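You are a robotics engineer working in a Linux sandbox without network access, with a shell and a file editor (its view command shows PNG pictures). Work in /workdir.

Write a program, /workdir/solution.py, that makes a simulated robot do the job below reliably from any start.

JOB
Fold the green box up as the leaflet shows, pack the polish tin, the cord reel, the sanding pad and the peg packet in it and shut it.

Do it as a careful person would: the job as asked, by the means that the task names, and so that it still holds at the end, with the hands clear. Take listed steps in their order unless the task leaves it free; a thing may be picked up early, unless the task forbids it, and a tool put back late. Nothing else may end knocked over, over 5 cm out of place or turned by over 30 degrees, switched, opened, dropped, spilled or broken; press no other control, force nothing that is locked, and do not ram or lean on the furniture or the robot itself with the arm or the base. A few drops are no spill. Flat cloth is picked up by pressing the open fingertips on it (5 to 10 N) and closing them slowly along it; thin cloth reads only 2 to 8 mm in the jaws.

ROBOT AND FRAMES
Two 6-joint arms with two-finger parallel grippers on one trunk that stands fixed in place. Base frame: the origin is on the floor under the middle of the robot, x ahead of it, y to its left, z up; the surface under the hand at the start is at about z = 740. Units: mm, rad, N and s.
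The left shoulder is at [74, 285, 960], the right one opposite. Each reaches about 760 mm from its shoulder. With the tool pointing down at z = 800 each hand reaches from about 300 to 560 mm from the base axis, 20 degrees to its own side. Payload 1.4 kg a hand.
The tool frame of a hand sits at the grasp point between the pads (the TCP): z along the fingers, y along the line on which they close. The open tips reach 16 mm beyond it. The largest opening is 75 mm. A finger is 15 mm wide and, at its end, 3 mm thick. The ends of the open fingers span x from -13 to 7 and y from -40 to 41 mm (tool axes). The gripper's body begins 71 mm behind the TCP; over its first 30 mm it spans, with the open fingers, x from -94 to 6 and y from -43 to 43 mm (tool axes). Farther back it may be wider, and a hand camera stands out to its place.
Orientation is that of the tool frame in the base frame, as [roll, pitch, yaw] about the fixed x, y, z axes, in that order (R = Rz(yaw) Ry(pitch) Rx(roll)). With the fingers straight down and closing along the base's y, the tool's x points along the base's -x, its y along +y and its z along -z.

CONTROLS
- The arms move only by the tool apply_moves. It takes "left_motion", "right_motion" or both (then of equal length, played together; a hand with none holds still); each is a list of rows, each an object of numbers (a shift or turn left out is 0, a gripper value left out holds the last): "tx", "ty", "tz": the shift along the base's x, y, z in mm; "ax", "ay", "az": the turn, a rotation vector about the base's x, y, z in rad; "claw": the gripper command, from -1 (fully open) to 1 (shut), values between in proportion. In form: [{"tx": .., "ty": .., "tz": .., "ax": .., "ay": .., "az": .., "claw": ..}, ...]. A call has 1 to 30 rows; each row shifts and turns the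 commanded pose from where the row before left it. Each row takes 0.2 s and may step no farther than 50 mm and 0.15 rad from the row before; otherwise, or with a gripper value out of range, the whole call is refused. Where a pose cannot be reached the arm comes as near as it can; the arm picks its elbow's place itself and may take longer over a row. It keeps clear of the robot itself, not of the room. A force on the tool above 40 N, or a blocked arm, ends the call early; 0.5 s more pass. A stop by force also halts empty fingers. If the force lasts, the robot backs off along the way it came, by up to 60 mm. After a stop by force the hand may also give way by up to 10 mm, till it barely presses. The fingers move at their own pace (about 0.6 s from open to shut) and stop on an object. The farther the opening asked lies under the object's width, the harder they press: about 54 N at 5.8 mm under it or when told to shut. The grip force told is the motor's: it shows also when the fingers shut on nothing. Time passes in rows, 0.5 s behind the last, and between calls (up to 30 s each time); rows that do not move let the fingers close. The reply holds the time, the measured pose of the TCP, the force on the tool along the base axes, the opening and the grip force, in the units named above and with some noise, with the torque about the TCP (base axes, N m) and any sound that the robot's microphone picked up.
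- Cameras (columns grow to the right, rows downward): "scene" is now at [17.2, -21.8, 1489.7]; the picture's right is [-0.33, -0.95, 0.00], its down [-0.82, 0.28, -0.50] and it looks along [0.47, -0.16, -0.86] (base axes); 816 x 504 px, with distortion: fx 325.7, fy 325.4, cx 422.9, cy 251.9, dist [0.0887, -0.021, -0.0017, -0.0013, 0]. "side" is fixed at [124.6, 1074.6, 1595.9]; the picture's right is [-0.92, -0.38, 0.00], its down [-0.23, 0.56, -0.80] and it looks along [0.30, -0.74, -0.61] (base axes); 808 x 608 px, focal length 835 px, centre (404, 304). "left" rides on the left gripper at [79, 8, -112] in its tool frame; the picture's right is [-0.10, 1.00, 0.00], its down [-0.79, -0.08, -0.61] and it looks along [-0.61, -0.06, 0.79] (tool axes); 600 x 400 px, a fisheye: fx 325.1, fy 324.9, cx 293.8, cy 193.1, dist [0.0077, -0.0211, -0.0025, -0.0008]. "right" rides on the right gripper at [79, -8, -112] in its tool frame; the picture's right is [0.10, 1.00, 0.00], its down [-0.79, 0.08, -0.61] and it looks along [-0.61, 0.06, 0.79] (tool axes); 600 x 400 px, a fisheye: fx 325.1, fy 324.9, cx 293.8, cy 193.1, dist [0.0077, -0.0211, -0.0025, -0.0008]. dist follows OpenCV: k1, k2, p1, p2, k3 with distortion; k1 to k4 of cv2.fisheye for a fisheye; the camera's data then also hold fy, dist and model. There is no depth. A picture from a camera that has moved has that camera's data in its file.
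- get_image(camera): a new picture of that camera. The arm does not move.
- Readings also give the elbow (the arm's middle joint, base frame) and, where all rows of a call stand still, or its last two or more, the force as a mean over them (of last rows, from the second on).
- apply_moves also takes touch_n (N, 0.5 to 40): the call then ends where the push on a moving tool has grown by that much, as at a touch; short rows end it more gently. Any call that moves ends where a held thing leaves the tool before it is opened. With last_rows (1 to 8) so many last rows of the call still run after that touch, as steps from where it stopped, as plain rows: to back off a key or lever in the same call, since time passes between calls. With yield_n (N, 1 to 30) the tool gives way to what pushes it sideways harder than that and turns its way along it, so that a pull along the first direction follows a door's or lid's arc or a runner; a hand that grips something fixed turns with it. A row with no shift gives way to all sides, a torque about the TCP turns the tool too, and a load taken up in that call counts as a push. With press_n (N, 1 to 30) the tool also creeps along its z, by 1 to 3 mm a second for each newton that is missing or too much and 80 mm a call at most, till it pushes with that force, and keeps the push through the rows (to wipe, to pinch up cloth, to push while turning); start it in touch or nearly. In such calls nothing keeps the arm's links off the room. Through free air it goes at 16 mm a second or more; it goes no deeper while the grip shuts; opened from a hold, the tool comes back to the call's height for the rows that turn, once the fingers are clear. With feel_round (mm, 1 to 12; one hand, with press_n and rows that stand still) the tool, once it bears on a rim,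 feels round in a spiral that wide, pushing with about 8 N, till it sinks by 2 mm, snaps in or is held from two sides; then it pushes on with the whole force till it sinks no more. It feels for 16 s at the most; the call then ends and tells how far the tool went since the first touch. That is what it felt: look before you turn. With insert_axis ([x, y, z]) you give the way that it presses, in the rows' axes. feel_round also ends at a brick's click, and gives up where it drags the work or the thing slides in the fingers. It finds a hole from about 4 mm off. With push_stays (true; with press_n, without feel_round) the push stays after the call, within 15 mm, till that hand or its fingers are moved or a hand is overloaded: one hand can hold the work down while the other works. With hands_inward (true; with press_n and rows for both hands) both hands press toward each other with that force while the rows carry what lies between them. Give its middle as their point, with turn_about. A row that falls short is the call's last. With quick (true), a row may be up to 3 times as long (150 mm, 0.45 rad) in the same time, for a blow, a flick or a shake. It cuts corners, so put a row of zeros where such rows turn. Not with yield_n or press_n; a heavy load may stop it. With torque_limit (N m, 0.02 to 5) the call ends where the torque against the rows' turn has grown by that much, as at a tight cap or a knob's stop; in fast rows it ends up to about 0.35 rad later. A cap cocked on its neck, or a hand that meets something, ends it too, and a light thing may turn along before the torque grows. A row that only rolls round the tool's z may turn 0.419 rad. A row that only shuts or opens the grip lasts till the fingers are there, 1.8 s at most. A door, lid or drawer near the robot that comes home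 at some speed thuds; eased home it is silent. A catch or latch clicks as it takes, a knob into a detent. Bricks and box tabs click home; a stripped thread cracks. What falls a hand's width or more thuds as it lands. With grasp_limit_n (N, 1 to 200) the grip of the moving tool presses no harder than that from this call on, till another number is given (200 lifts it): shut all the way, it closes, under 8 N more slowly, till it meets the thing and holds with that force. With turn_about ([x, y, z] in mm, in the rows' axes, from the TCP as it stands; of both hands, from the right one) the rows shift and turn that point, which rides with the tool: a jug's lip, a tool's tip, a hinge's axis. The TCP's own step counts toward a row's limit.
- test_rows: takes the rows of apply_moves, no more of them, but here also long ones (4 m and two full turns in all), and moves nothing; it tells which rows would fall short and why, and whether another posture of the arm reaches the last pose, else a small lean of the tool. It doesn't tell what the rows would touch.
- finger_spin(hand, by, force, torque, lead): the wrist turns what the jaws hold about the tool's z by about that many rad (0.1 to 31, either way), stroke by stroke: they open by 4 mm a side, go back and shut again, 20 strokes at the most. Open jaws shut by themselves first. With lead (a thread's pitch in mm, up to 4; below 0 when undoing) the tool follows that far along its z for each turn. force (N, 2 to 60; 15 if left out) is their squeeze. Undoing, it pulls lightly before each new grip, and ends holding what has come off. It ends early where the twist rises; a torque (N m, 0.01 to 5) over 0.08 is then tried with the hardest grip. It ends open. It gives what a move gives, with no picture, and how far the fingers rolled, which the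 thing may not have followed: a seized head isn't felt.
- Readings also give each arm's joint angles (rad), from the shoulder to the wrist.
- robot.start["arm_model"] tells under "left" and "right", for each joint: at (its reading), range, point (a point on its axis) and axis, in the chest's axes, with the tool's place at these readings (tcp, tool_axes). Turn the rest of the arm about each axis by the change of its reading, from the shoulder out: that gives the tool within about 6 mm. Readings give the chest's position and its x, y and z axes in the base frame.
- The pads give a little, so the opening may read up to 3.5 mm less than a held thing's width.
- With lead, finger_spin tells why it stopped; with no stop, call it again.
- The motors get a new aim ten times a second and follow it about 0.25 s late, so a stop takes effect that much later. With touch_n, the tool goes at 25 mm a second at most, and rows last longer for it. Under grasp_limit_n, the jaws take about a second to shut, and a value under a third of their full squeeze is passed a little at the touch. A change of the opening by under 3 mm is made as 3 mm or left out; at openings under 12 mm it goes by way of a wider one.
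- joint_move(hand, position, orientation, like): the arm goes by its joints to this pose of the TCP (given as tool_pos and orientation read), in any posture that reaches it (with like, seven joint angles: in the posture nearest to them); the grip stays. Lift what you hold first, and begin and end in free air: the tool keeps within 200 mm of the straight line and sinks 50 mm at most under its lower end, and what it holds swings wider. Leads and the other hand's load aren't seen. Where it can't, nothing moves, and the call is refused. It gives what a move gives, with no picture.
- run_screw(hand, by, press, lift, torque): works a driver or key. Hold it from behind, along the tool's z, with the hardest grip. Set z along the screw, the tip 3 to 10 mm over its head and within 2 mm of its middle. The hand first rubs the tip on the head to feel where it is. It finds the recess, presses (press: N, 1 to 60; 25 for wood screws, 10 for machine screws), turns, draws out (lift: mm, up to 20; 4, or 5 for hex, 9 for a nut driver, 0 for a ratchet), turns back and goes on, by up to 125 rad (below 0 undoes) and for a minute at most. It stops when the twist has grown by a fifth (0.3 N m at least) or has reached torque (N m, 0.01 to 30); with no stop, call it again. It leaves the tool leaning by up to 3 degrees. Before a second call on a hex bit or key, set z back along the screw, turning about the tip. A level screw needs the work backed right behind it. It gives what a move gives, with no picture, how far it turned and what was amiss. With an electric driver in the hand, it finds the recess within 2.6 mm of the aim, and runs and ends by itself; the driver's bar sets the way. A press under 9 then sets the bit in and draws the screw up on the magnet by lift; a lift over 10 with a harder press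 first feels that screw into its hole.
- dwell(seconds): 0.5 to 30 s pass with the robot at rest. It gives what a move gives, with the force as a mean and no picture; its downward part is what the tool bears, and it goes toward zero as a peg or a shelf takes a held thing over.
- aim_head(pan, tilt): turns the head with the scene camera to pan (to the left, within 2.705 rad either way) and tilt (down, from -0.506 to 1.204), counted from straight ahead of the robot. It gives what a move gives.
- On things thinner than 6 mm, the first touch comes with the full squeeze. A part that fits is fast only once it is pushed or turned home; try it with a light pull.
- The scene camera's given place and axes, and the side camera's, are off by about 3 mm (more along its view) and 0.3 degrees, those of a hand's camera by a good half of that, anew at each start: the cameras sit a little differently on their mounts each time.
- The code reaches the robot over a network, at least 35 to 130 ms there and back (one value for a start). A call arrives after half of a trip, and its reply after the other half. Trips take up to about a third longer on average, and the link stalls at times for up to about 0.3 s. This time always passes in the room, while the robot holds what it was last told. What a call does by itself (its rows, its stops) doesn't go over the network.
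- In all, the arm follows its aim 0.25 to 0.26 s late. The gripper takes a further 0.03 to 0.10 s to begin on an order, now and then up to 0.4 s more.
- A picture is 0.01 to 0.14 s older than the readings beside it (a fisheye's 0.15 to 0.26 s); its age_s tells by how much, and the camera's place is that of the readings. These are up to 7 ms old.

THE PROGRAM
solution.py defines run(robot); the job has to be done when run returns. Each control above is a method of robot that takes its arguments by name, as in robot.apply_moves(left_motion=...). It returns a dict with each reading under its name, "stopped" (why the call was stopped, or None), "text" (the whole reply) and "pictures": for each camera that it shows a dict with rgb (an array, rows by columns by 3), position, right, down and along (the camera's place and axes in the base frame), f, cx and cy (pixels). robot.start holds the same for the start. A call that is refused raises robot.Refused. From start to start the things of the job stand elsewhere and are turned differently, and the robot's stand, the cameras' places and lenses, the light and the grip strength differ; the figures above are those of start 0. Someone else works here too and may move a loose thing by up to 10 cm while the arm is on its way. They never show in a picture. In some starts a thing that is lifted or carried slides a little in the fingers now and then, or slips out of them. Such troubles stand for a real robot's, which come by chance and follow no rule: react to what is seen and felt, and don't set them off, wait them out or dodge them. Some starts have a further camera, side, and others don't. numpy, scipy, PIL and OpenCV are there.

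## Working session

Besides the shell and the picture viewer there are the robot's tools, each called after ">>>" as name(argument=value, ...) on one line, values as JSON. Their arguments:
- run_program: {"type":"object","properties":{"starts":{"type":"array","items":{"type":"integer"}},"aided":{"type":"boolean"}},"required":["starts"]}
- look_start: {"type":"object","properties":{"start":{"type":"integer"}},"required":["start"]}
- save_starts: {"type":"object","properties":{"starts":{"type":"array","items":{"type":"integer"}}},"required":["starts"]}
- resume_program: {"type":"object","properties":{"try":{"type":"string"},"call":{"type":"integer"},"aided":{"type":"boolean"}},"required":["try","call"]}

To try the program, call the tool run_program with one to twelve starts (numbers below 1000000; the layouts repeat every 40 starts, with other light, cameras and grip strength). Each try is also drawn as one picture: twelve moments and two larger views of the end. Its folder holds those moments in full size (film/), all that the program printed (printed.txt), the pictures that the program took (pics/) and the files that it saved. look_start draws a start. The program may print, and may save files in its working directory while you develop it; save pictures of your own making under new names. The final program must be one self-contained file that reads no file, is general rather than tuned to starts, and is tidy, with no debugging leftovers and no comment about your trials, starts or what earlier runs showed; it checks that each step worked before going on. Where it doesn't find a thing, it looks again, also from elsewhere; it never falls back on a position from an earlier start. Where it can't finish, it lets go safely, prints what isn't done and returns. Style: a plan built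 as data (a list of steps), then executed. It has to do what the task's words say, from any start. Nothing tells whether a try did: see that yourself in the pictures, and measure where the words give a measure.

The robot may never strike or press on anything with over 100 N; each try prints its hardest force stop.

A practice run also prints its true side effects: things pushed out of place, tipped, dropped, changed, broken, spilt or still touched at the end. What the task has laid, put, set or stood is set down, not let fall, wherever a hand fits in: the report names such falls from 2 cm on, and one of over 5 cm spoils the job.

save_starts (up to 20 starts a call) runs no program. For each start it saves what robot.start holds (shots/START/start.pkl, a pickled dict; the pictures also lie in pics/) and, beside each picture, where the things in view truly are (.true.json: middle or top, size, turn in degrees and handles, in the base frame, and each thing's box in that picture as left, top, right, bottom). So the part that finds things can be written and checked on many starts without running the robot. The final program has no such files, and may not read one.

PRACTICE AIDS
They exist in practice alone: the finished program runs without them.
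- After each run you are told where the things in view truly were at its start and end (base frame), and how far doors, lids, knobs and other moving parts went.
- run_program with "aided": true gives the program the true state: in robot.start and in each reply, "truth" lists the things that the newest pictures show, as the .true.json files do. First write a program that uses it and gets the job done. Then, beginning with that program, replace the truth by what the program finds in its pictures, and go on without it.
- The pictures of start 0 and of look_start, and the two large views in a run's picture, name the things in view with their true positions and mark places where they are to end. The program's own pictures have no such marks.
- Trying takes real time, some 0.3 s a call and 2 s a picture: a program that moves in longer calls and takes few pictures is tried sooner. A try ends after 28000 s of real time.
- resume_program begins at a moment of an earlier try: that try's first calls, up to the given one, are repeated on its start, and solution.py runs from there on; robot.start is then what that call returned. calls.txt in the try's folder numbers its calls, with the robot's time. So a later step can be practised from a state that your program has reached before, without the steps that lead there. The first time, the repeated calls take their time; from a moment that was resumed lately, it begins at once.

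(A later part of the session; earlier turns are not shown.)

```bash
cd /workdir; cat dev/rig.py; cat dev/prim.py
```

```text
import numpy as np, cv2, pickle, time
from scipy.spatial.transform import Rotation as Rot
inv=np.linalg.inv
def A(*a): return np.array(a,float)
def rv(v): return cv2.Rodrigues(np.asarray(v,float))[0]
def logr(R): return Rot.from_matrix(R).as_rotvec()
def rx(d): return rv([np.radians(d),0,0])
def ry(d): return rv([0,np.radians(d),0])
def rz(d): return rv([0,0,np.radians(d)])
DOWN=np.diag([-1.,1,-1])
KP=A(72,72,72,16,16,8)
KNOWN=('time:','left_','right_','chest','head pan','left joints allow','right joints allow','taken','stops so far')
def lean(az,tilt,spin=0):
    a=np.radians(az); return rv(np.radians(tilt)*A(np.sin(a),-np.cos(a),0))@rz(spin)@DOWN
def boxT(x,y,deg): return T_(rz(deg),A(x,y,740))
def flat(x,y,deg): return T_(rz(deg),A(x,y,0))
SHOULDER={'left':A(60,300,960),'right':A(60,-300,960)}
LOW=A(-2.5,-1.536,-1.25,-1.536,-1.536,-2.059); HIGH=A(2.5,2.059,1.484,1.536,1.536,2.059)
TOOL=np.array([[0,0,1.],[0,1,0],[-1,0,0]])
LINKS=((A(0,0,0),2),(A(20,0,0),1),(A(0,0,264),1),(A(245,0,60),1),(A(74,0,0),2),(A(0,0,0),0))
def fk(h,q):
    p=SHOULDER[h].copy(); R=np.eye(3); pts=[]; axs=[]
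    for (d,i),a in zip(LINKS,q):
        p=p+R@d; pts.append(p); axs.append(R[:,i]); R=R@rv(np.eye(3)[i]*a)
    return T_(R@TOOL,p+R@A(166.3,0,-44)),np.array(pts),np.array(axs)
def ik(h,T):
    w=T[:3,3]-166.3*T[:3,2]-44*T[:3,0]-SHOULDER[h]; a=np.arctan2(w[1],w[0])
    M=rv([0,0,-a])@T[:3,:3]@TOOL.T
    e=np.arcsin(np.clip(M[1,0],-1,1)); g=np.arctan2(-M[2,0],M[0,0]); f=np.arctan2(-M[1,2],M[1,1])
    if g<-np.pi/2: g+=2*np.pi
    r,z=np.hypot(w[0],w[1])-20-74*np.cos(g),w[2]+74*np.sin(g); L1,L2=264.,np.hypot(245,60)
    bend=np.arccos(np.clip((r*r+z*z-L1*L1-L2*L2)/(2*L1*L2),-1,1))
    b=np.arctan2(r,z)-np.arctan2(L2*np.sin(bend),L1+L2*np.cos(bend)); c=bend-np.pi/2+np.arctan2(60,245)
    return A(a,b,c,g-b-c,e,f)
def room(q): return np.degrees(np.minimum(q-LOW,HIGH-q)).min()
class K:
    def __init__(s,p,R,o=None,F=(0,0,0),tip=(-3,0,16),n=None,clamp=False):
        s.p=np.asarray(p,float); s.R=R; s.o=o; s.F=np.asarray(F,float); s.tip=np.asarray(tip,float); s.n=n; s.clamp=clamp
class Rig:
    hide=()
    def __init__(s,robot,state):
        s.r=robot; s.held={}; s.key={h:(np.array(a),np.array(b)) for h,(a,b) in state.get('key',{}).items()}; s.last={}; s.truth={}; s.n=state.get('n',0); s.note(robot.start)
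        s.cal={h:np.array(v) for h,v in state['cal'].items()}; s.B=np.array(state['B'])
        s.cmd={h:np.array(state['cmd'][h]) if 'cmd' in state else s.read(h) for h in s.cal}
        s.o=dict(state.get('o',{h:75. for h in s.cal}))
    def mark(s,name):
        st=dict(key={h:(a.tolist(),b.tolist()) for h,(a,b) in s.key.items()},n=s.n,cal={h:v.tolist() for h,v in s.cal.items()},B=s.B.tolist(),cmd={h:v.tolist() for h,v in s.cmd.items()},o={h:float(v) for h,v in s.o.items()})
        open(f'mark_{name}.txt','w').write(repr(st)); s.p('MARK',name,s.n)
    def p(s,*a):
        np.set_printoptions(precision=1, suppress=True, linewidth=200)
        with open('out.txt','a') as f: print(*a,file=f)
    def note(s,r):
        s.last={**s.last,**r}
        for t in r.get('truth') or []: s.truth[t['name'].replace('green box ','')]=t
        for l in r['text'].split('\n'):
            if not any(l.startswith(k) for k in KNOWN): s.p(f'  [{s.n}] TEXT',l[:200])
        return r
    def call(s,name,**k):
        s.n+=1; return s.note(getattr(s.r,name)(**k))
    def wait(s,t): return s.call('dwell',seconds=t)
    def pic(s,cam): return s.call('get_image',camera=cam)['pictures'][cam]
    def read(s,h): return toolT(s.last,h)
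    def opening(s,h): return s.last[h+'_opening']
    def q(s,h): return ik(h,s.read(h))
    def parts(s,h):
        x=s.cal[h]; c=A(400,0,800); R=rv(x[9:12]/200)
        return T_(R,c-R@c+x[6:9]),T_(np.eye(3),x[12:15]),x[:6]/200*(A(1,1,1,1,-1,1) if h=='right' else A(-1,1,1,1,1,-1))
    def true(s,h):
        L,Rr,dq=s.parts(h); return L@fk(h,s.q(h)+dq)[0]@Rr
    def tip(s,h,W=None,tip=(-3,0,16)): return (inv(s.B if W is None else W)@s.true(h)@np.r_[tip,1])[:3]
    def aim(s,h,k,W,q0):
        L,Rr,dq=s.parts(h); T=W@T_(k.R,k.p-k.R@k.tip)
        q=ik(h,inv(L)@T@inv(Rr)); Tt,pts,axs=fk(h,q)
        push=np.cross(axs,(Tt@np.r_[k.tip,1])[:3]-pts)@(W[:3,:3]@k.F)/1000/KP
        c=q+push-dq
        if room(c)<0: s.p('UNREACH',h,k.p,c*57.3)
        return fk(h,np.clip(c,LOW,HIGH))[0],q
    def rows(s,h,keys,W,step,turn):
        out=[]; T0=s.cmd[h]; q=s.q(h); o0=s.o[h]
        for k in keys:
            T,q=s.aim(h,k,W,q); d=T[:3,3]-T0[:3,3]; w=logr(T[:3,:3]@T0[:3,:3].T)
            n=max(k.n or 1,int(np.ceil(max(np.linalg.norm(d)/step,np.linalg.norm(w)/turn))))
            for i in range(n):
                row=dict(zip(('tx','ty','tz','ax','ay','az'),map(float,np.r_[d,w]/n)))
                if k.clamp: row['claw']=1.
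                elif k.o is not None: row['claw']=float(np.clip(1-(o0+(k.o-o0)*(i+1)/n)/37.5,-1,1))
                out.append(row)
            T0=T
            if k.o is not None: o0=k.o
        s.cmd[h]=T0; s.o[h]=o0
        return out
    def go(s,keys,W=None,step=20,turn=0.12,tries=2,**kw):
        W=s.B if W is None else W
        keys={h:k if isinstance(k,list) else [k] for h,k in keys.items()}
        rows={}; idx={}
        for h,ks in keys.items():
            rows[h]=[]; idx[h]=[]
            for j,k in enumerate(ks):
                r=s.rows(h,[k],W,step,turn); rows[h]+=r; idx[h]+=[j]*len(r)
        for h,k in keys.items(): s.key[h]=(W@T_(k[-1].R,k[-1].p),k[-1].tip); s.held[h]=(k[-1],W)
        m=max(len(r) for r in rows.values())
        for r in rows.values(): r+=[{'tx':0.}]*(m-len(r))
        for i in range(0,m,30):
            r=s.call('apply_moves',**{h+'_motion':v[i:i+30] for h,v in rows.items()},**kw)
            if r['stopped'] or 'out of reach' in r['text']:
                s.p('   SHORT/STOP',r['stopped'])
                for h in s.cmd: s.cmd[h]=s.read(h)
                if r['stopped'] and tries:
                    import re; n=re.search(r'row (\d+)',r['stopped']); n=i+int(n.group(1))-1 if n else i
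                    for h in s.cmd:
                        if h not in keys and h in s.held and s.held[h][0].F.any(): s.go({h:s.held[h][0]},s.held[h][1],tries=0)
                    s.go({h:ks[idx[h][min(n,len(idx[h])-1)]:] for h,ks in keys.items()},W,step,turn,tries-1,**kw)
                return False
        return True
    def show(s,h,tag='',W=None,tip=(-3,0,16)):
        W=s.B if W is None else W; R=W[:3,:3].T
        s.p(f"[{s.n}] {tag} {h[0]} tip={s.tip(h,W,tip)} F={R@s.last[h+'_wrist_force']} open={s.last[h+'_opening']}")
    def look(s,cam,tag=''):
        s.pic(cam); b=s.truth.get('green box',{})
        s.p(f'   [{s.n}]',tag,'t',s.last['time'],b.get('centre'),b.get('yaw'),b.get('tilt'),' '.join(f"{k}={t['now']:.0f}" for k,t in sorted(s.truth.items()) if 'now' in t and abs(t['now'])>1.5 and k not in s.hide))
    def locate(s):
        """box pose from the truth of the panels that lie flat or whose pivots are on the base"""
        s.pic('scene'); b=s.truth['green box']; c=np.array(b['centre'][:2]); yaw=b['yaw']
        s.B=boxT(c[0],c[1],yaw)
    def ang(s,name): return s.truth[name]['now']
def straddle(side,d,z,roll,o,D=0,pitch=0,n=None,clamp=False,push=0):
    R=rx(pitch)@lean(180,roll,90*side)
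    return K((d,0,z),R,o,(push,0,-D),(-3,np.sign(R[0,1])*o/2,16),n,clamp)
def crease(g,h,W,L,name,side,pitch=0,stages=3,hold=10,last=19,roll=35):
    def S(*a,**k): return straddle(side,*a,**{**k,'pitch':pitch+k.get('pitch',0)})
    def go(*keys,**kw): return g.go({h:list(keys)},W,**kw)
    def log(tag): g.pic(h); g.p(f'   [{g.n}] {tag} open={g.opening(h)} {name}={g.ang(name)} tip={g.tip(h,W)}')
    D=20; d=min(24,68-L); o=min(75,L+d+8)
    go(S(d,75,-2.5,o),step=40); go(S(d,8,-2.5,o),S(d,3,-2.5,o,n=2),S(d,3,-2.5,o,D,n=3))
    go(S(d,3,-2.5,L+d,D,n=3,clamp=True),grasp_limit_n=16)
    c=g.opening(h)
    go(*[S(d,3,r,c-r*.15,D,n=2,clamp=True) for r in (8,18,28)]); log('rolled')
    g.o[h]=g.opening(h)
    if stages==1:
        go(S(d,3,28,o,10,n=3),S(d,3,10,o),S(d,75,0,o)); log('rest'); return
    go(S(d,3,28,o,10,n=3),S(d,3,-2.5,o,10),S(d,3,-2.5,o,D))
    go(S(d,3,-2.5,g.opening(h)-12,D,n=3,clamp=True),grasp_limit_n=18)
    for i in range(10):
        c=g.opening(h)
        if c<5: break
        go(S(d*min(1,c/50),3,-2.5,max(3,c-8),D,pitch=12*(-1)**i,n=4,clamp=True))
    log(f'wiggled {i}')
    x=g.tip(h,W)[0]; W=W@flat(x,0,0)
    go(S(1.4,3,0,2.8,8,n=3,clamp=True),grasp_limit_n=200); go(S(1.4,4,30,2.8,8,n=6,clamp=True)); log('over')
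    g.o[h]=3; go(S(1.4,4,0,2.8,5,n=4,clamp=True),S(1.4,3,0,40,3,n=4),S(1.4,55,0,40)); log('rest')
    if stages==2: return
    d=min(L-4,69-L*np.cos(np.radians(58)))
    go(S(d,55,0,75),S(d,6,0,75),S(d,3,0,75,D,n=3))
    go(S(d,3,0,d+8,D,n=4,push=2),S(d,3,roll,d+2,D,n=3,push=5)); log('up')
    for c in np.linspace(d+2,last,4)[1:]: go(S(d,3,roll,c,D+2,n=3,push=5)); log('down')
    g.wait(hold); log('held')
    go(S(d,3,roll,50,10,n=5),S(d,3,0,75,5,n=3),S(d,75,0,75)); log('rest')

HINGES={'front wall':('base',(0,-86.5),(-1,0)),'wall top':('front wall',(0,-134.6),(-1,0)),'inner wall':('wall top',(0,-141.4),(-1,0)),
 'back wall':('base',(0,86.5),(1,0)),'lid':('back wall',(0,134.5),(1,0)),'lid flap':('lid',(0,297.5),(1,0))}
for nm,sg in (('left',-1),('right',1)):
    HINGES[nm+' side']=('base',(sg*86.5,0),(0,-sg)); HINGES[nm+' front ear']=(nm+' side',(0,-83.3),(-1,0))
    HINGES[nm+' back ear']=(nm+' side',(0,83.3),(1,0)); HINGES[nm+' lid wing']=('lid',(sg*82,0),(0,-sg))
def panel(name,ang):
    if name=='base': return np.eye(4)
    par,pt,ax=HINGES[name]; R=rv(np.radians(ang.get(name,0))*A(*ax,0)); c=A(*pt,1.4)
    return panel(par,ang)@T_(R,c-R@c)
def at(T,*p): return (T@np.r_[p,1])[:3]
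def park(g,h): g.go({h:K((250,400 if h=='left' else -400,950),DOWN,75)},np.eye(4),step=45)
def rise(g,h,z=110):
    T=inv(g.B)@g.true(h); p=at(T,-3,0,16); g.go({h:K((p[0],p[1],z),T[:3,:3])},step=25)
def hold(g,h,u,v,R,N=15,o=60):
    g.go({h:K((u,v,110),R,o,tip=(5,0,16))},step=40)
    g.go({h:[K((u,v,10),R,tip=(5,0,16)),K((u,v,3),R,tip=(5,0,16),n=2),K((u,v,3),R,F=(0,0,-N),tip=(5,0,16),n=3)]})
def ear(g,h,su,sv,R,theta,top=122,wait=8):
    nm=('left' if su<0 else 'right'); name=nm+(' front ear' if sv<0 else ' back ear')
    def P(a,z=22,off=9):
        T=panel(name,{nm+' side':theta+(8 if 10<a<70 else 0),name:a}); p=at(T,su*(86.5+35),sv*(83.3+45),-off); return K((p[0],p[1],z),R,0)
    g.go({h:P(-25,110)},step=40); g.go({h:P(-25)}); g.look(h,'before')
    g.go({h:[P(a) for a in (0,20,40,60,80,100,top)]},step=8); g.look(h,'pushed'); g.show(h)
    g.wait(wait); g.look(h,'held')
    g.go({h:[P(90),P(55,off=14),P(55,110,14)]},step=15); g.look(h,'rest')

def peg(O,I,F=(0,0),n=None,side=1,clamp=False):
    d=np.subtract(I,O); o=np.hypot(*d); R=lean(0,np.degrees(np.arctan2(d[1],d[0])),90*side)
    return K((I[0],0,I[1]),R,o,(F[0],0,F[1]),(-3,np.sign(R[0,1])*o/2,16),n,clamp)
def tipk(I,tilt,o,F=(0,0),n=None,side=1,clamp=False):
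    R=lean(0,tilt,90*side); return K((I[0],0,I[1]),R,o,(F[0],0,F[1]),(-3,np.sign(R[0,1])*o/2,16),n,clamp)
def ear(g,h,su,sv,R,theta,top=150,wait=8):
    nm=('left' if su<0 else 'right'); name=nm+(' front ear' if sv<0 else ' back ear')
    def P(a,z=24,off=8,f=0):
        T=panel(name,{nm+' side':theta,name:a}); p=at(T,su*(86.5+33),sv*(83.3+45),-off); return K((p[0],p[1],z),R,0,F=T[:3,2]*f*A(1,1,0))
    g.go({h:P(-25,100)},step=40); g.go({h:P(-25)})
    g.go({h:[P(a,f=1.5) for a in np.linspace(0,top,8)]},step=10)
    g.wait(wait); g.look(h,'held')
    g.go({h:[P(115),P(80,off=12),P(80,100,12)]},step=15); g.look(h,'rest')
def away(g,h): 
    rise(g,h); g.go({h:K((0,220 if h=='left' else -220,120),DOWN)},step=40)
def carry(g,h,name,to,spin=0,spin2=0,z=0):
    g.pic('scene'); c=A(*g.truth[name]['centre']); I=np.eye(4); T=(-3,0,8)
    R=lean(0,0,spin); R2=lean(0,0,spin2); up=A(0,0,95); to=A(to[0],to[1],c[2]+z)
    g.go({h:K(c+up,R,75,tip=T)},I,step=40); g.go({h:[K(c,R,tip=T),K(c,R,tip=T,n=5,clamp=True)]},I,grasp_limit_n=15); g.o[h]=w=g.opening(h)
    g.go({h:[K(c+up,R,tip=T),K(to+up,R2,tip=T),K(to+A(0,0,8),R2,tip=T),K(to,R2,tip=T,n=3),K(to,R2,min(75,w+12),tip=T,n=3),K(to+up,R2,tip=T)]},I)

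def rise(g,h,z=110):
    T,tip=g.key[h] if h in g.key else (g.true(h),A(0,0,0)); p=T[:3,3]
    g.go({h:[K(p+A(0,0,4),T[:3,:3],tip=tip,n=3),K((p[0],p[1],max(p[2],740+z)),T[:3,:3],tip=tip)]},np.eye(4),step=25)
def chain(a1,a2,a3):
    P=A(0,1.4)
    for L,a in ((48.1,a1),(6.8,a1+a2)): P=P+L*A(-np.cos(np.radians(a)),np.sin(np.radians(a)))
    return P
def sweep(g,h,W,R,name,r=32,start=40,top=175,wait=1,k=0.2,rest=60,push=4):
    def P(a,f=0,off=4.5,dz=0):
        t=np.radians(a); n=A(np.sin(t),0,np.cos(t))
        return K(A(-r*np.cos(t),0,1.4+r*np.sin(t)+dz)-off*n,W[:3,:3].T@g.B[:3,:3]@R,0,F=f*n)
    def f(a): return 1+max(0,k*np.radians(a-max(rest,.55*a))/r*1000)
    g.go({h:P(start,off=10,dz=75)},W,step=40); g.go({h:P(start,off=10)},W)
    for part in np.array_split(np.linspace(start+10,top,12),3):
        g.go({h:[P(a,f(a)+(push if a>top-1 else 0)) for a in part]},W,step=8); g.show(h,f'{part[-1]:.0f}',W); g.pic(h); g.p('    ',name,g.ang(name))
    if wait: g.wait(wait)
    g.go({h:[P(a,f) for a,f in ((150,3),(125,1),(100,0),(75,0))]+[P(75,dz=60)]},W,step=12); g.look(h,'rest')
def sweep(g,h,W,R,name,r=33,start=40,top=130,wait=10,k=0.2,rest=60,enter=True,leave=True):
    R=W[:3,:3].T@g.B[:3,:3]@R
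    def P(a,f=0,off=4.5,d=(0,0,0)):
        t=np.radians(a); n=A(np.sin(t),0,np.cos(t))
        return K(A(-r*np.cos(t),0,1.4+r*np.sin(t))-off*n+d,R,0,F=f*n)
    def f(a): return max(0,k*np.radians(a-max(rest,.55*a))/r*1000)
    if enter: g.go({h:P(start,off=10,d=(0,0,75))},W,step=40); g.go({h:P(start,off=10)},W)
    bias=A(0,0,0); a0=start
    for a in [*np.arange(top,95,-20)[::-1],top]:
        g.go({h:[P(b,f(b),d=bias) for b in np.linspace(a0,a,5)[1:]]},W,step=8); a0=a
        e=P(a).p-g.tip(h,W); bias=bias+.9*e*A(1,0,1); g.pic(h); g.p('    ',g.n,name,a,g.ang(name),e,bias)
    while wait>0: g.wait(min(30,wait)); wait-=30
    g.go({h:[P(a,f(a)*.5) for a in np.linspace(top,start+15,5)[1:]]},W,step=12)
    if leave: g.go({h:P(start+15,d=(0,0,70))},W)
    g.look(h,'rest')
def sync(g,h):
    T=g.cmd[h]; g.call('joint_move',hand=h,position=T[:3,3].tolist(),orientation=Rot.from_matrix(T[:3,:3]).as_euler('xyz').tolist())
def servo(g,h,W,keys,bias,gain=.9,reps=2,tol=2.5,mask=(1,1,1),cap=25,**kw):
    for i in range(reps):
        ks=[K(k.p+bias,k.R,k.o,k.F,k.tip,k.n,k.clamp) for k in (keys if i==0 else keys[-1:])]
        g.go({h:ks},W,**kw); e=(keys[-1].p-g.tip(h,W,keys[-1].tip))*mask
        bias=np.clip(bias+gain*e,-cap,cap)
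        if np.linalg.norm(e)<tol: break
    return bias
def pegO(O,tilt,o,F=(0,0),n=None,side=-1,clamp=False):
    R=lean(0,tilt,90*side); return K((O[0],0,O[1]),R,o,(F[0],0,F[1]),(-3,-np.sign(R[0,1])*o/2,16),n,clamp)
def pegOI(O,I,F=(0,0),**k):
    d=np.subtract(I,O); return pegO(O,np.degrees(np.arctan2(d[1],d[0])),np.hypot(*d),F,**k)
def sweep(g,h,W,R,name,r=33,start=40,top=132,wait=4,k=0.22,rest=60):
    R=W[:3,:3].T@g.B[:3,:3]@R
    def P(a,f=0,off=4.5,d=(0,0,0)):
        t=np.radians(a); n=A(np.sin(t),0,np.cos(t))
        return K(A(-r*np.cos(t),0,1.4+r*np.sin(t))-off*n+d,R,0,F=f*n)
    def f(a): return max(0,k*np.radians(a-max(rest,.55*a))/r*1000)
    g.go({h:P(start,off=10,d=(0,0,75))},W,step=40); g.go({h:P(start,off=10)},W)
    bias=A(0,0,0); a0=start
    for a in [*np.arange(top,95,-20)[::-1],top,top,top,top]:
        g.go({h:[P(b,f(b),d=bias) for b in np.linspace(a0,a,5 if a>a0 else 3)[1:]]},W,step=8); a0=a
        e=P(a).p-g.tip(h,W); lag=e@P(a,1).F; bias=np.clip(bias+1.3*e*A(1,0,1),-25,25); g.pic(h); g.p('    ',g.n,name,a,g.ang(name),e,bias)
        if a==top and lag<.8: break
    g.wait(wait)
    g.go({h:[P(a,f(a)*.5) for a in np.linspace(top,start+15,5)[1:]]+[P(start+15,d=(0,0,70))]},W,step=12)
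    g.look(h,'rest')
def ear(g,h,su,sv,R,theta,top=128,wait=4):
    nm=('left' if su<0 else 'right'); name=nm+(' front ear' if sv<0 else ' back ear')
    def P(a,dz=0,off=7,f=0):
        T=panel(name,{nm+' side':theta,name:a}); return K(at(T,su*(86.5+17),sv*(83.3+40),-off)+A(0,0,dz),R,0,F=T[:3,2]*f*A(1,1,0))
    g.go({h:P(-25,80)},step=40); g.go({h:P(-25)})
    g.go({h:[P(a,f=1.2) for a in np.linspace(0,top,8)]},step=10)
    g.wait(wait); g.look(h,'held')
    g.go({h:[P(100),P(65,off=12),P(65,80,12)]},step=15); g.look(h,'rest')
def pinchup(g,h,W,L,name,side,d,pitch=0):
    def S(*a,**k): return straddle(side,*a,**{**k,'pitch':pitch+k.get('pitch',0)})
    def go(*keys,**kw): return g.go({h:list(keys)},W,**kw)
    def log(tag): g.pic(h); g.p(f'   [{g.n}] {tag} open={g.opening(h)} {name}={g.ang(name)} tip={g.tip(h,W)}')
    D=20; o=min(75,L+d+8)
    go(S(d,75,-2.5,o),step=40); sync(g,h); go(S(d,8,-2.5,o),S(d,3,-2.5,o,n=2),S(d,3,-2.5,o,D,n=3))
    go(S(d,3,-2.5,L+d,D,n=3,clamp=True),grasp_limit_n=16)
    c=g.opening(h)
    go(*[S(d,3,r,c-r*.15,D,n=2,clamp=True) for r in (8,18,28)]); log('rolled')
    g.o[h]=g.opening(h)
    go(S(d,3,28,o,10,n=3),S(d,3,-2.5,o,10),S(d,3,-2.5,o,D))
    go(S(d,3,-2.5,g.opening(h)-12,D,n=3,clamp=True),grasp_limit_n=18)
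    for i in range(14):
        c=g.opening(h)
        if c<5: break
        go(S(d*min(1,c/50),3,-2.5,max(3,c-8),D,pitch=12*(-1)**i,n=4,clamp=True))
    log(f'wiggled {i}')
    p=g.tip(h,W); return W@flat(p[0],p[1],0)
def overroll(g,h,W,side,roll=30,pitch=0,wait=3):
    def S(*a,**k): return straddle(side,*a,pitch=pitch,**k)
    g.go({h:S(0,3,0,2.8,8,n=3,clamp=True)},W,grasp_limit_n=200); g.go({h:S(0,4,roll,2.8,8,n=6,clamp=True)},W); g.wait(wait); g.look(h,'over')
    g.go({h:S(0,4,0,2.8,5,n=4,clamp=True)},W); g.o[h]=3
def unpinch(g,h,W,side,pitch=0):
    g.go({h:[straddle(side,0,3,0,40,3,pitch,n=4),straddle(side,0,75,0,40,0,pitch)]},W)
def front_up(g,h,side):
    W=g.B@flat(0,-86.5,90)
    def C(a1,t,F=0):
        P=chain(a1,10,0); a=np.radians(a1)
        k=straddle(side,P[0]+1.4,P[1]+2,t,2.8,n=3,clamp=True); k.F=F*A(np.sin(a),0,np.cos(a)); return k
    g.go({h:[C(a1,t,3) for a1,t in ((20,0),(40,5),(60,12),(75,18))]},W); g.wait(2); g.look(h,'carried')
    P=chain(40,10,0); g.go({h:[C(60,12),C(40,8),straddle(side,P[0]+15,P[1]+2,8,30,n=3),straddle(side,P[0]+25,P[1]+62,8,30)]},W); g.look(h,'rest')
def sync(g,h,gain=1):
    T,C=g.read(h),g.cmd[h]; g.cmd[h]=T_(rv(gain*logr(T[:3,:3]@C[:3,:3].T))@C[:3,:3],C[:3,3]+gain*(T[:3,3]-C[:3,3]))
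def stay(g,h,N):
    r=g.call('apply_moves',**{h+'_motion':[{'tx':0.}]*8},press_n=N,push_stays=True,insert_axis=[0,0,-1]); g.cmd[h]=g.read(h); g.show(h,'stay')
def servo(g,h,W,keys,bias,gain=.9,reps=2,tol=2.5,mask=(1,1,1),cap=25,**kw):
    i=0
    while i<reps:
        ks=[K(k.p+bias,k.R,k.o,k.F,k.tip,k.n,k.clamp) for k in keys]; keys=keys[-1:]
        if not g.go({h:ks},W,**kw): i+=.34; g.o[h]=g.opening(h); continue
        i+=1; e=(keys[-1].p-g.tip(h,W,keys[-1].tip))*mask
        bias=np.clip(bias+gain*e,-cap,cap)
        if np.linalg.norm(e)<tol: break
    return bias
def holdside(g,h,v=30,side=-1,pitch=-20,N=15):
    W=g.B@flat(-86.5,v,0)
    def S(x,z,roll,o,D=0,**k):
        R=rx(pitch)@lean(180,roll,90*side); return K((x,0,z),R,o,(0,0,-D),(0,0,16),**k)
    g.go({h:S(-6,100,0,50)},W,step=40); sync(g,h); g.go({h:[S(-6,12,0,50),S(0,7,0,50)]},W)
    g.go({h:[S(0,7,0,20,n=3),S(0,7,0,3,n=5,clamp=True)]},W,grasp_limit_n=200); g.o[h]=3
    k=S(0,7,5,3,N,n=4,clamp=True); g.go({h:k},W); g.show(h,'pinch',W); g.look(h)
    return lambda: g.go({h:k},W)
def sweep2(g,h,W,R,name,r=36,start=40,k=0.22,rest=60,forces=(10,16,22),wait=3):
    R=W[:3,:3].T@g.B[:3,:3]@R
    def P(a,f=0,off=4.5,d=(0,0,0)):
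        t=np.radians(a); n=A(np.sin(t),0,np.cos(t))
        return K(A(-r*np.cos(t),0,1.4+r*np.sin(t))-off*n+d,R,0,F=f*n)
    def f(a): return max(0,k*np.radians(a-max(rest,.55*a))/r*1000)
    g.go({h:P(start,off=10,d=(0,0,75))},W,step=40); sync(g,h); g.go({h:P(start,off=10)},W)
    bias=A(0,0,0); a0=start
    for a in (100,118,132):
        g.go({h:[P(b,f(b),d=bias) for b in np.linspace(a0,a,5)[1:]]},W,step=8); a0=a
        e=P(a).p-g.tip(h,W); bias=np.clip(bias+e*A(1,0,1),-25,25); g.pic(h); g.p('    ',g.n,name,a,g.ang(name),e,bias)
    for F,a in zip(forces,(142,150,155)):
        k_=P(a,F,d=bias*A(1,0,0)); k_.n=4; g.go({h:k_},W,step=8); g.wait(1); g.show(h,str(F),W); g.look(h)
    g.wait(wait); g.look(h)
    g.go({h:[P(a,f(a)*.5) for a in np.linspace(145,start+15,6)]+[P(start+15,d=(0,0,70))]},W,step=12)
    g.look(h,'rest')
def ear(g,h,su,sv,R,theta=90,top=150,wait=4,a0=-65):
    nm=('left' if su<0 else 'right'); name=nm+(' front ear' if sv<0 else ' back ear')
    def P(a,dz=0,off=7,f=0):
        T=panel(name,{nm+' side':theta,name:a}); return K(at(T,su*(86.5+15),sv*(83.3+38),-off)+A(0,0,dz),R,0,F=T[:3,2]*f*A(1,1,0))
    g.go({h:P(a0,80)},step=40); sync(g,h); g.go({h:P(a0)})
    b=A(0,0,0); a1=a0
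    for a in [x for x in (40,100,top-20,top) if x>a0]:
        b=servo(g,h,g.B,[P(x,f=1.5) for x in np.linspace(a1,a,6)[1:]],b,reps=1 if a<top else 2,tol=1.5,step=10); a1=a
    g.wait(wait); g.look(h,'held')
    g.go({h:[P(120),P(95,off=9),P(75,off=12),P(75,80,12)]},step=15); g.look(h,'rest')
def holdside(g,h,su,theta=85,tilt=30,N=15,v=30,rest=93):
    sv=1 if h=='left' else -1
    def S(th,o,D=0,up=0,**k):
        R=ry(su*(90-th))@lean(-90*sv,tilt,-90*sv); t=np.radians(th); r=8+up
        return K((su*(86.5+r*np.cos(t)),sv*v,1.4+r*np.sin(t)),R,o,(0,0,-D),(5,0,16),**k)
    g.go({h:S(90,44,up=90)},step=40); sync(g,h); g.go({h:S(90,44)})
    g.go({h:[S(90,16,n=3),S(90,3,n=5,clamp=True)]},grasp_limit_n=200); g.o[h]=3
    k=S(theta,3,N,n=4,clamp=True); g.go({h:[S(90,3,N,n=3,clamp=True),k]}); g.show(h,'pinch',tip=(5,0,16)); g.look(h)
    def release(): g.go({h:[S(90,3,N,n=2,clamp=True),S(90,3,n=3,clamp=True),S(90,40,n=4),S(90,40,up=90)]}); g.look(h,'released')
    return release
def ear(g,h,su,sv,R,theta=86,top=152,wait=4,a0=-80):
    nm=('left' if su<0 else 'right'); name=nm+(' front ear' if sv<0 else ' back ear')
    def P(a,dz=0,off=7,f=0):
        T=panel(name,{nm+' side':theta,name:a}); return K(at(T,su*(86.5+17),sv*(83.3+40),-off)+A(0,0,dz),R,0,F=T[:3,2]*f*A(1,1,0))
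    g.go({h:P(a0,80)},step=40); sync(g,h); g.go({h:P(a0)})
    b=A(0,0,0); a1=a0
    for a in [x for x in (40,100,top-20,top) if x>a0]:
        b=servo(g,h,g.B,[P(x,f=1.5) for x in np.linspace(a1,a,6)[1:]],b,reps=1 if a<top else 2,tol=1.5,step=10); a1=a
    g.wait(wait); g.look(h,'held')
    g.go({h:[P(120),P(95,off=9),P(75,off=12),P(75,80,12)]},step=15); g.look(h,'rest')
def pegO(O,tilt,o,F=(0,0),n=None,side=-1,clamp=False,pitch=0):
    R=lean(0,tilt,90*side)@ry(pitch); return K((O[0],0,O[1]),R,o,(F[0],0,F[1]),(-3,-np.sign(R[0,1])*o/2,16),n,clamp)
def unside(g,h,su,tilt=30,v=35):
    sv=1 if h=='left' else -1; R=lean(-90*sv,tilt,-90*sv)
    def S(o,up=0,**k): return K((su*86.5,sv*v,9.4+up),R,o,tip=(5,0,16),**k)
    g.go({h:[S(3,n=3,clamp=True),S(40,n=4),S(40,up=90)]})
def test(g,keys,W=None):
    W=g.B if W is None else W; cmd=dict(g.cmd); o=dict(g.o); p=g.p; bad=[]; g.p=lambda *a:bad.append(1)
    rows={h:g.rows(h,k,W,1000,3) for h,k in keys.items()}; g.cmd=cmd; g.o=o; g.p=p
    if bad: return 'ik'
    t=g.r.test_rows(**{h+'_motion':v for h,v in rows.items()}); g.n+=1
    return t['text'].replace('\n',' ')[:230]
def sweep3(g,h,W,R,name,r=30,start=40,k=0.22,rest=60,top=170,wait=3,F=12):
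    R=W[:3,:3].T@g.B[:3,:3]@R
    def P(a,f=0,off=4.5,d=(0,0,0)):
        t=np.radians(a); n=A(np.sin(t),0,np.cos(t))
        return K(A(-r*np.cos(t),0,1.4+r*np.sin(t))-off*n+d,R,0,F=f*n)
    def f(a): return max(0,k*np.radians(a-max(rest,.6*a))/r*1000)
    g.go({h:P(start,off=10,d=(0,0,75))},W,step=40); sync(g,h); g.go({h:P(start,off=10)},W)
    bias=A(0,0,0); a0=start
    for a in [*np.arange(top,95,-20)[::-1],top,top]:
        g.go({h:[P(b,f(b),d=bias) for b in np.linspace(a0,a,5)[1:]]},W,step=8); a0=a
        e=P(a).p-g.tip(h,W); bias=np.clip(bias+e*A(1,0,1),-25,25); g.pic(h); g.p('    ',g.n,name,a,g.ang(name),e,bias,g.last[h+'_wrist_force'])
    g.wait(wait); g.look(h)
    g.go({h:[P(a,f(a)*.3) for a in np.linspace(top-10,start+25,6)]+[P(start+25,d=(0,0,70))]},W,step=12)
    g.look(h,'rest')
def lidpt(b,t,l,off=0):
    b,t=np.radians([b,t]); return A(-48*np.cos(b)-l*np.cos(t)-off*np.sin(t),1.4+48*np.sin(b)+l*np.sin(t)-off*np.cos(t))
def carry(g,h,name,to,spin=0,spin2=0,z=0,pitch=20,o=75):
    g.pic('scene'); c=A(*g.truth[name]['centre']); I=np.eye(4); T=(0,0,13)
    R=lean(spin,pitch,spin); R2=lean(spin2,pitch,spin2); up=A(0,0,85); c[2]=748; to=A(to[0],to[1],c[2]+z)
    g.go({h:K(c+up,R,o,tip=T)},I,step=40); sync(g,h); g.go({h:[K(c,R,tip=T),K(c,R,tip=T,n=5,clamp=True)]},I,grasp_limit_n=15); g.o[h]=w=g.opening(h); g.p(name,w)
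    g.go({h:[K(c+up,R,tip=T),K(to+up,R2,tip=T)]},I); sync(g,h)
    g.go({h:[K(to+A(0,0,8),R2,tip=T),K(to,R2,tip=T,n=3),K(to,R2,min(75,w+10),tip=T,n=3),K(to+up,R2,tip=T)]},I)
def pinchwall(g,h,su,v,tilt=40,r=15,o=20,N=12):
    sv=1 if h=='left' else -1; R=lean(-90*sv,tilt,-90*sv)
    def S(o,D=0,up=0,**k): return K((su*86.5,v,1.4+r+up),R,o,(0,0,-D),(5,0,16),**k)
    g.go({h:S(o,up=70)},step=40); sync(g,h); g.go({h:S(o)})
    g.go({h:[S(3,n=5,clamp=True)]},grasp_limit_n=200); g.o[h]=3
    g.go({h:S(3,N,n=3,clamp=True)}); g.show(h,'pinch',tip=(5,0,16))
def fk2(P,tilt,o,which=1,F=(0,0),az=180,y=0,**k):
    R=lean(az,tilt,90); return K((P[0],y,P[1]),R,o,(F[0],0,F[1]),(-3,which*np.sign(R[2,1])*o/2,16),**k)
```

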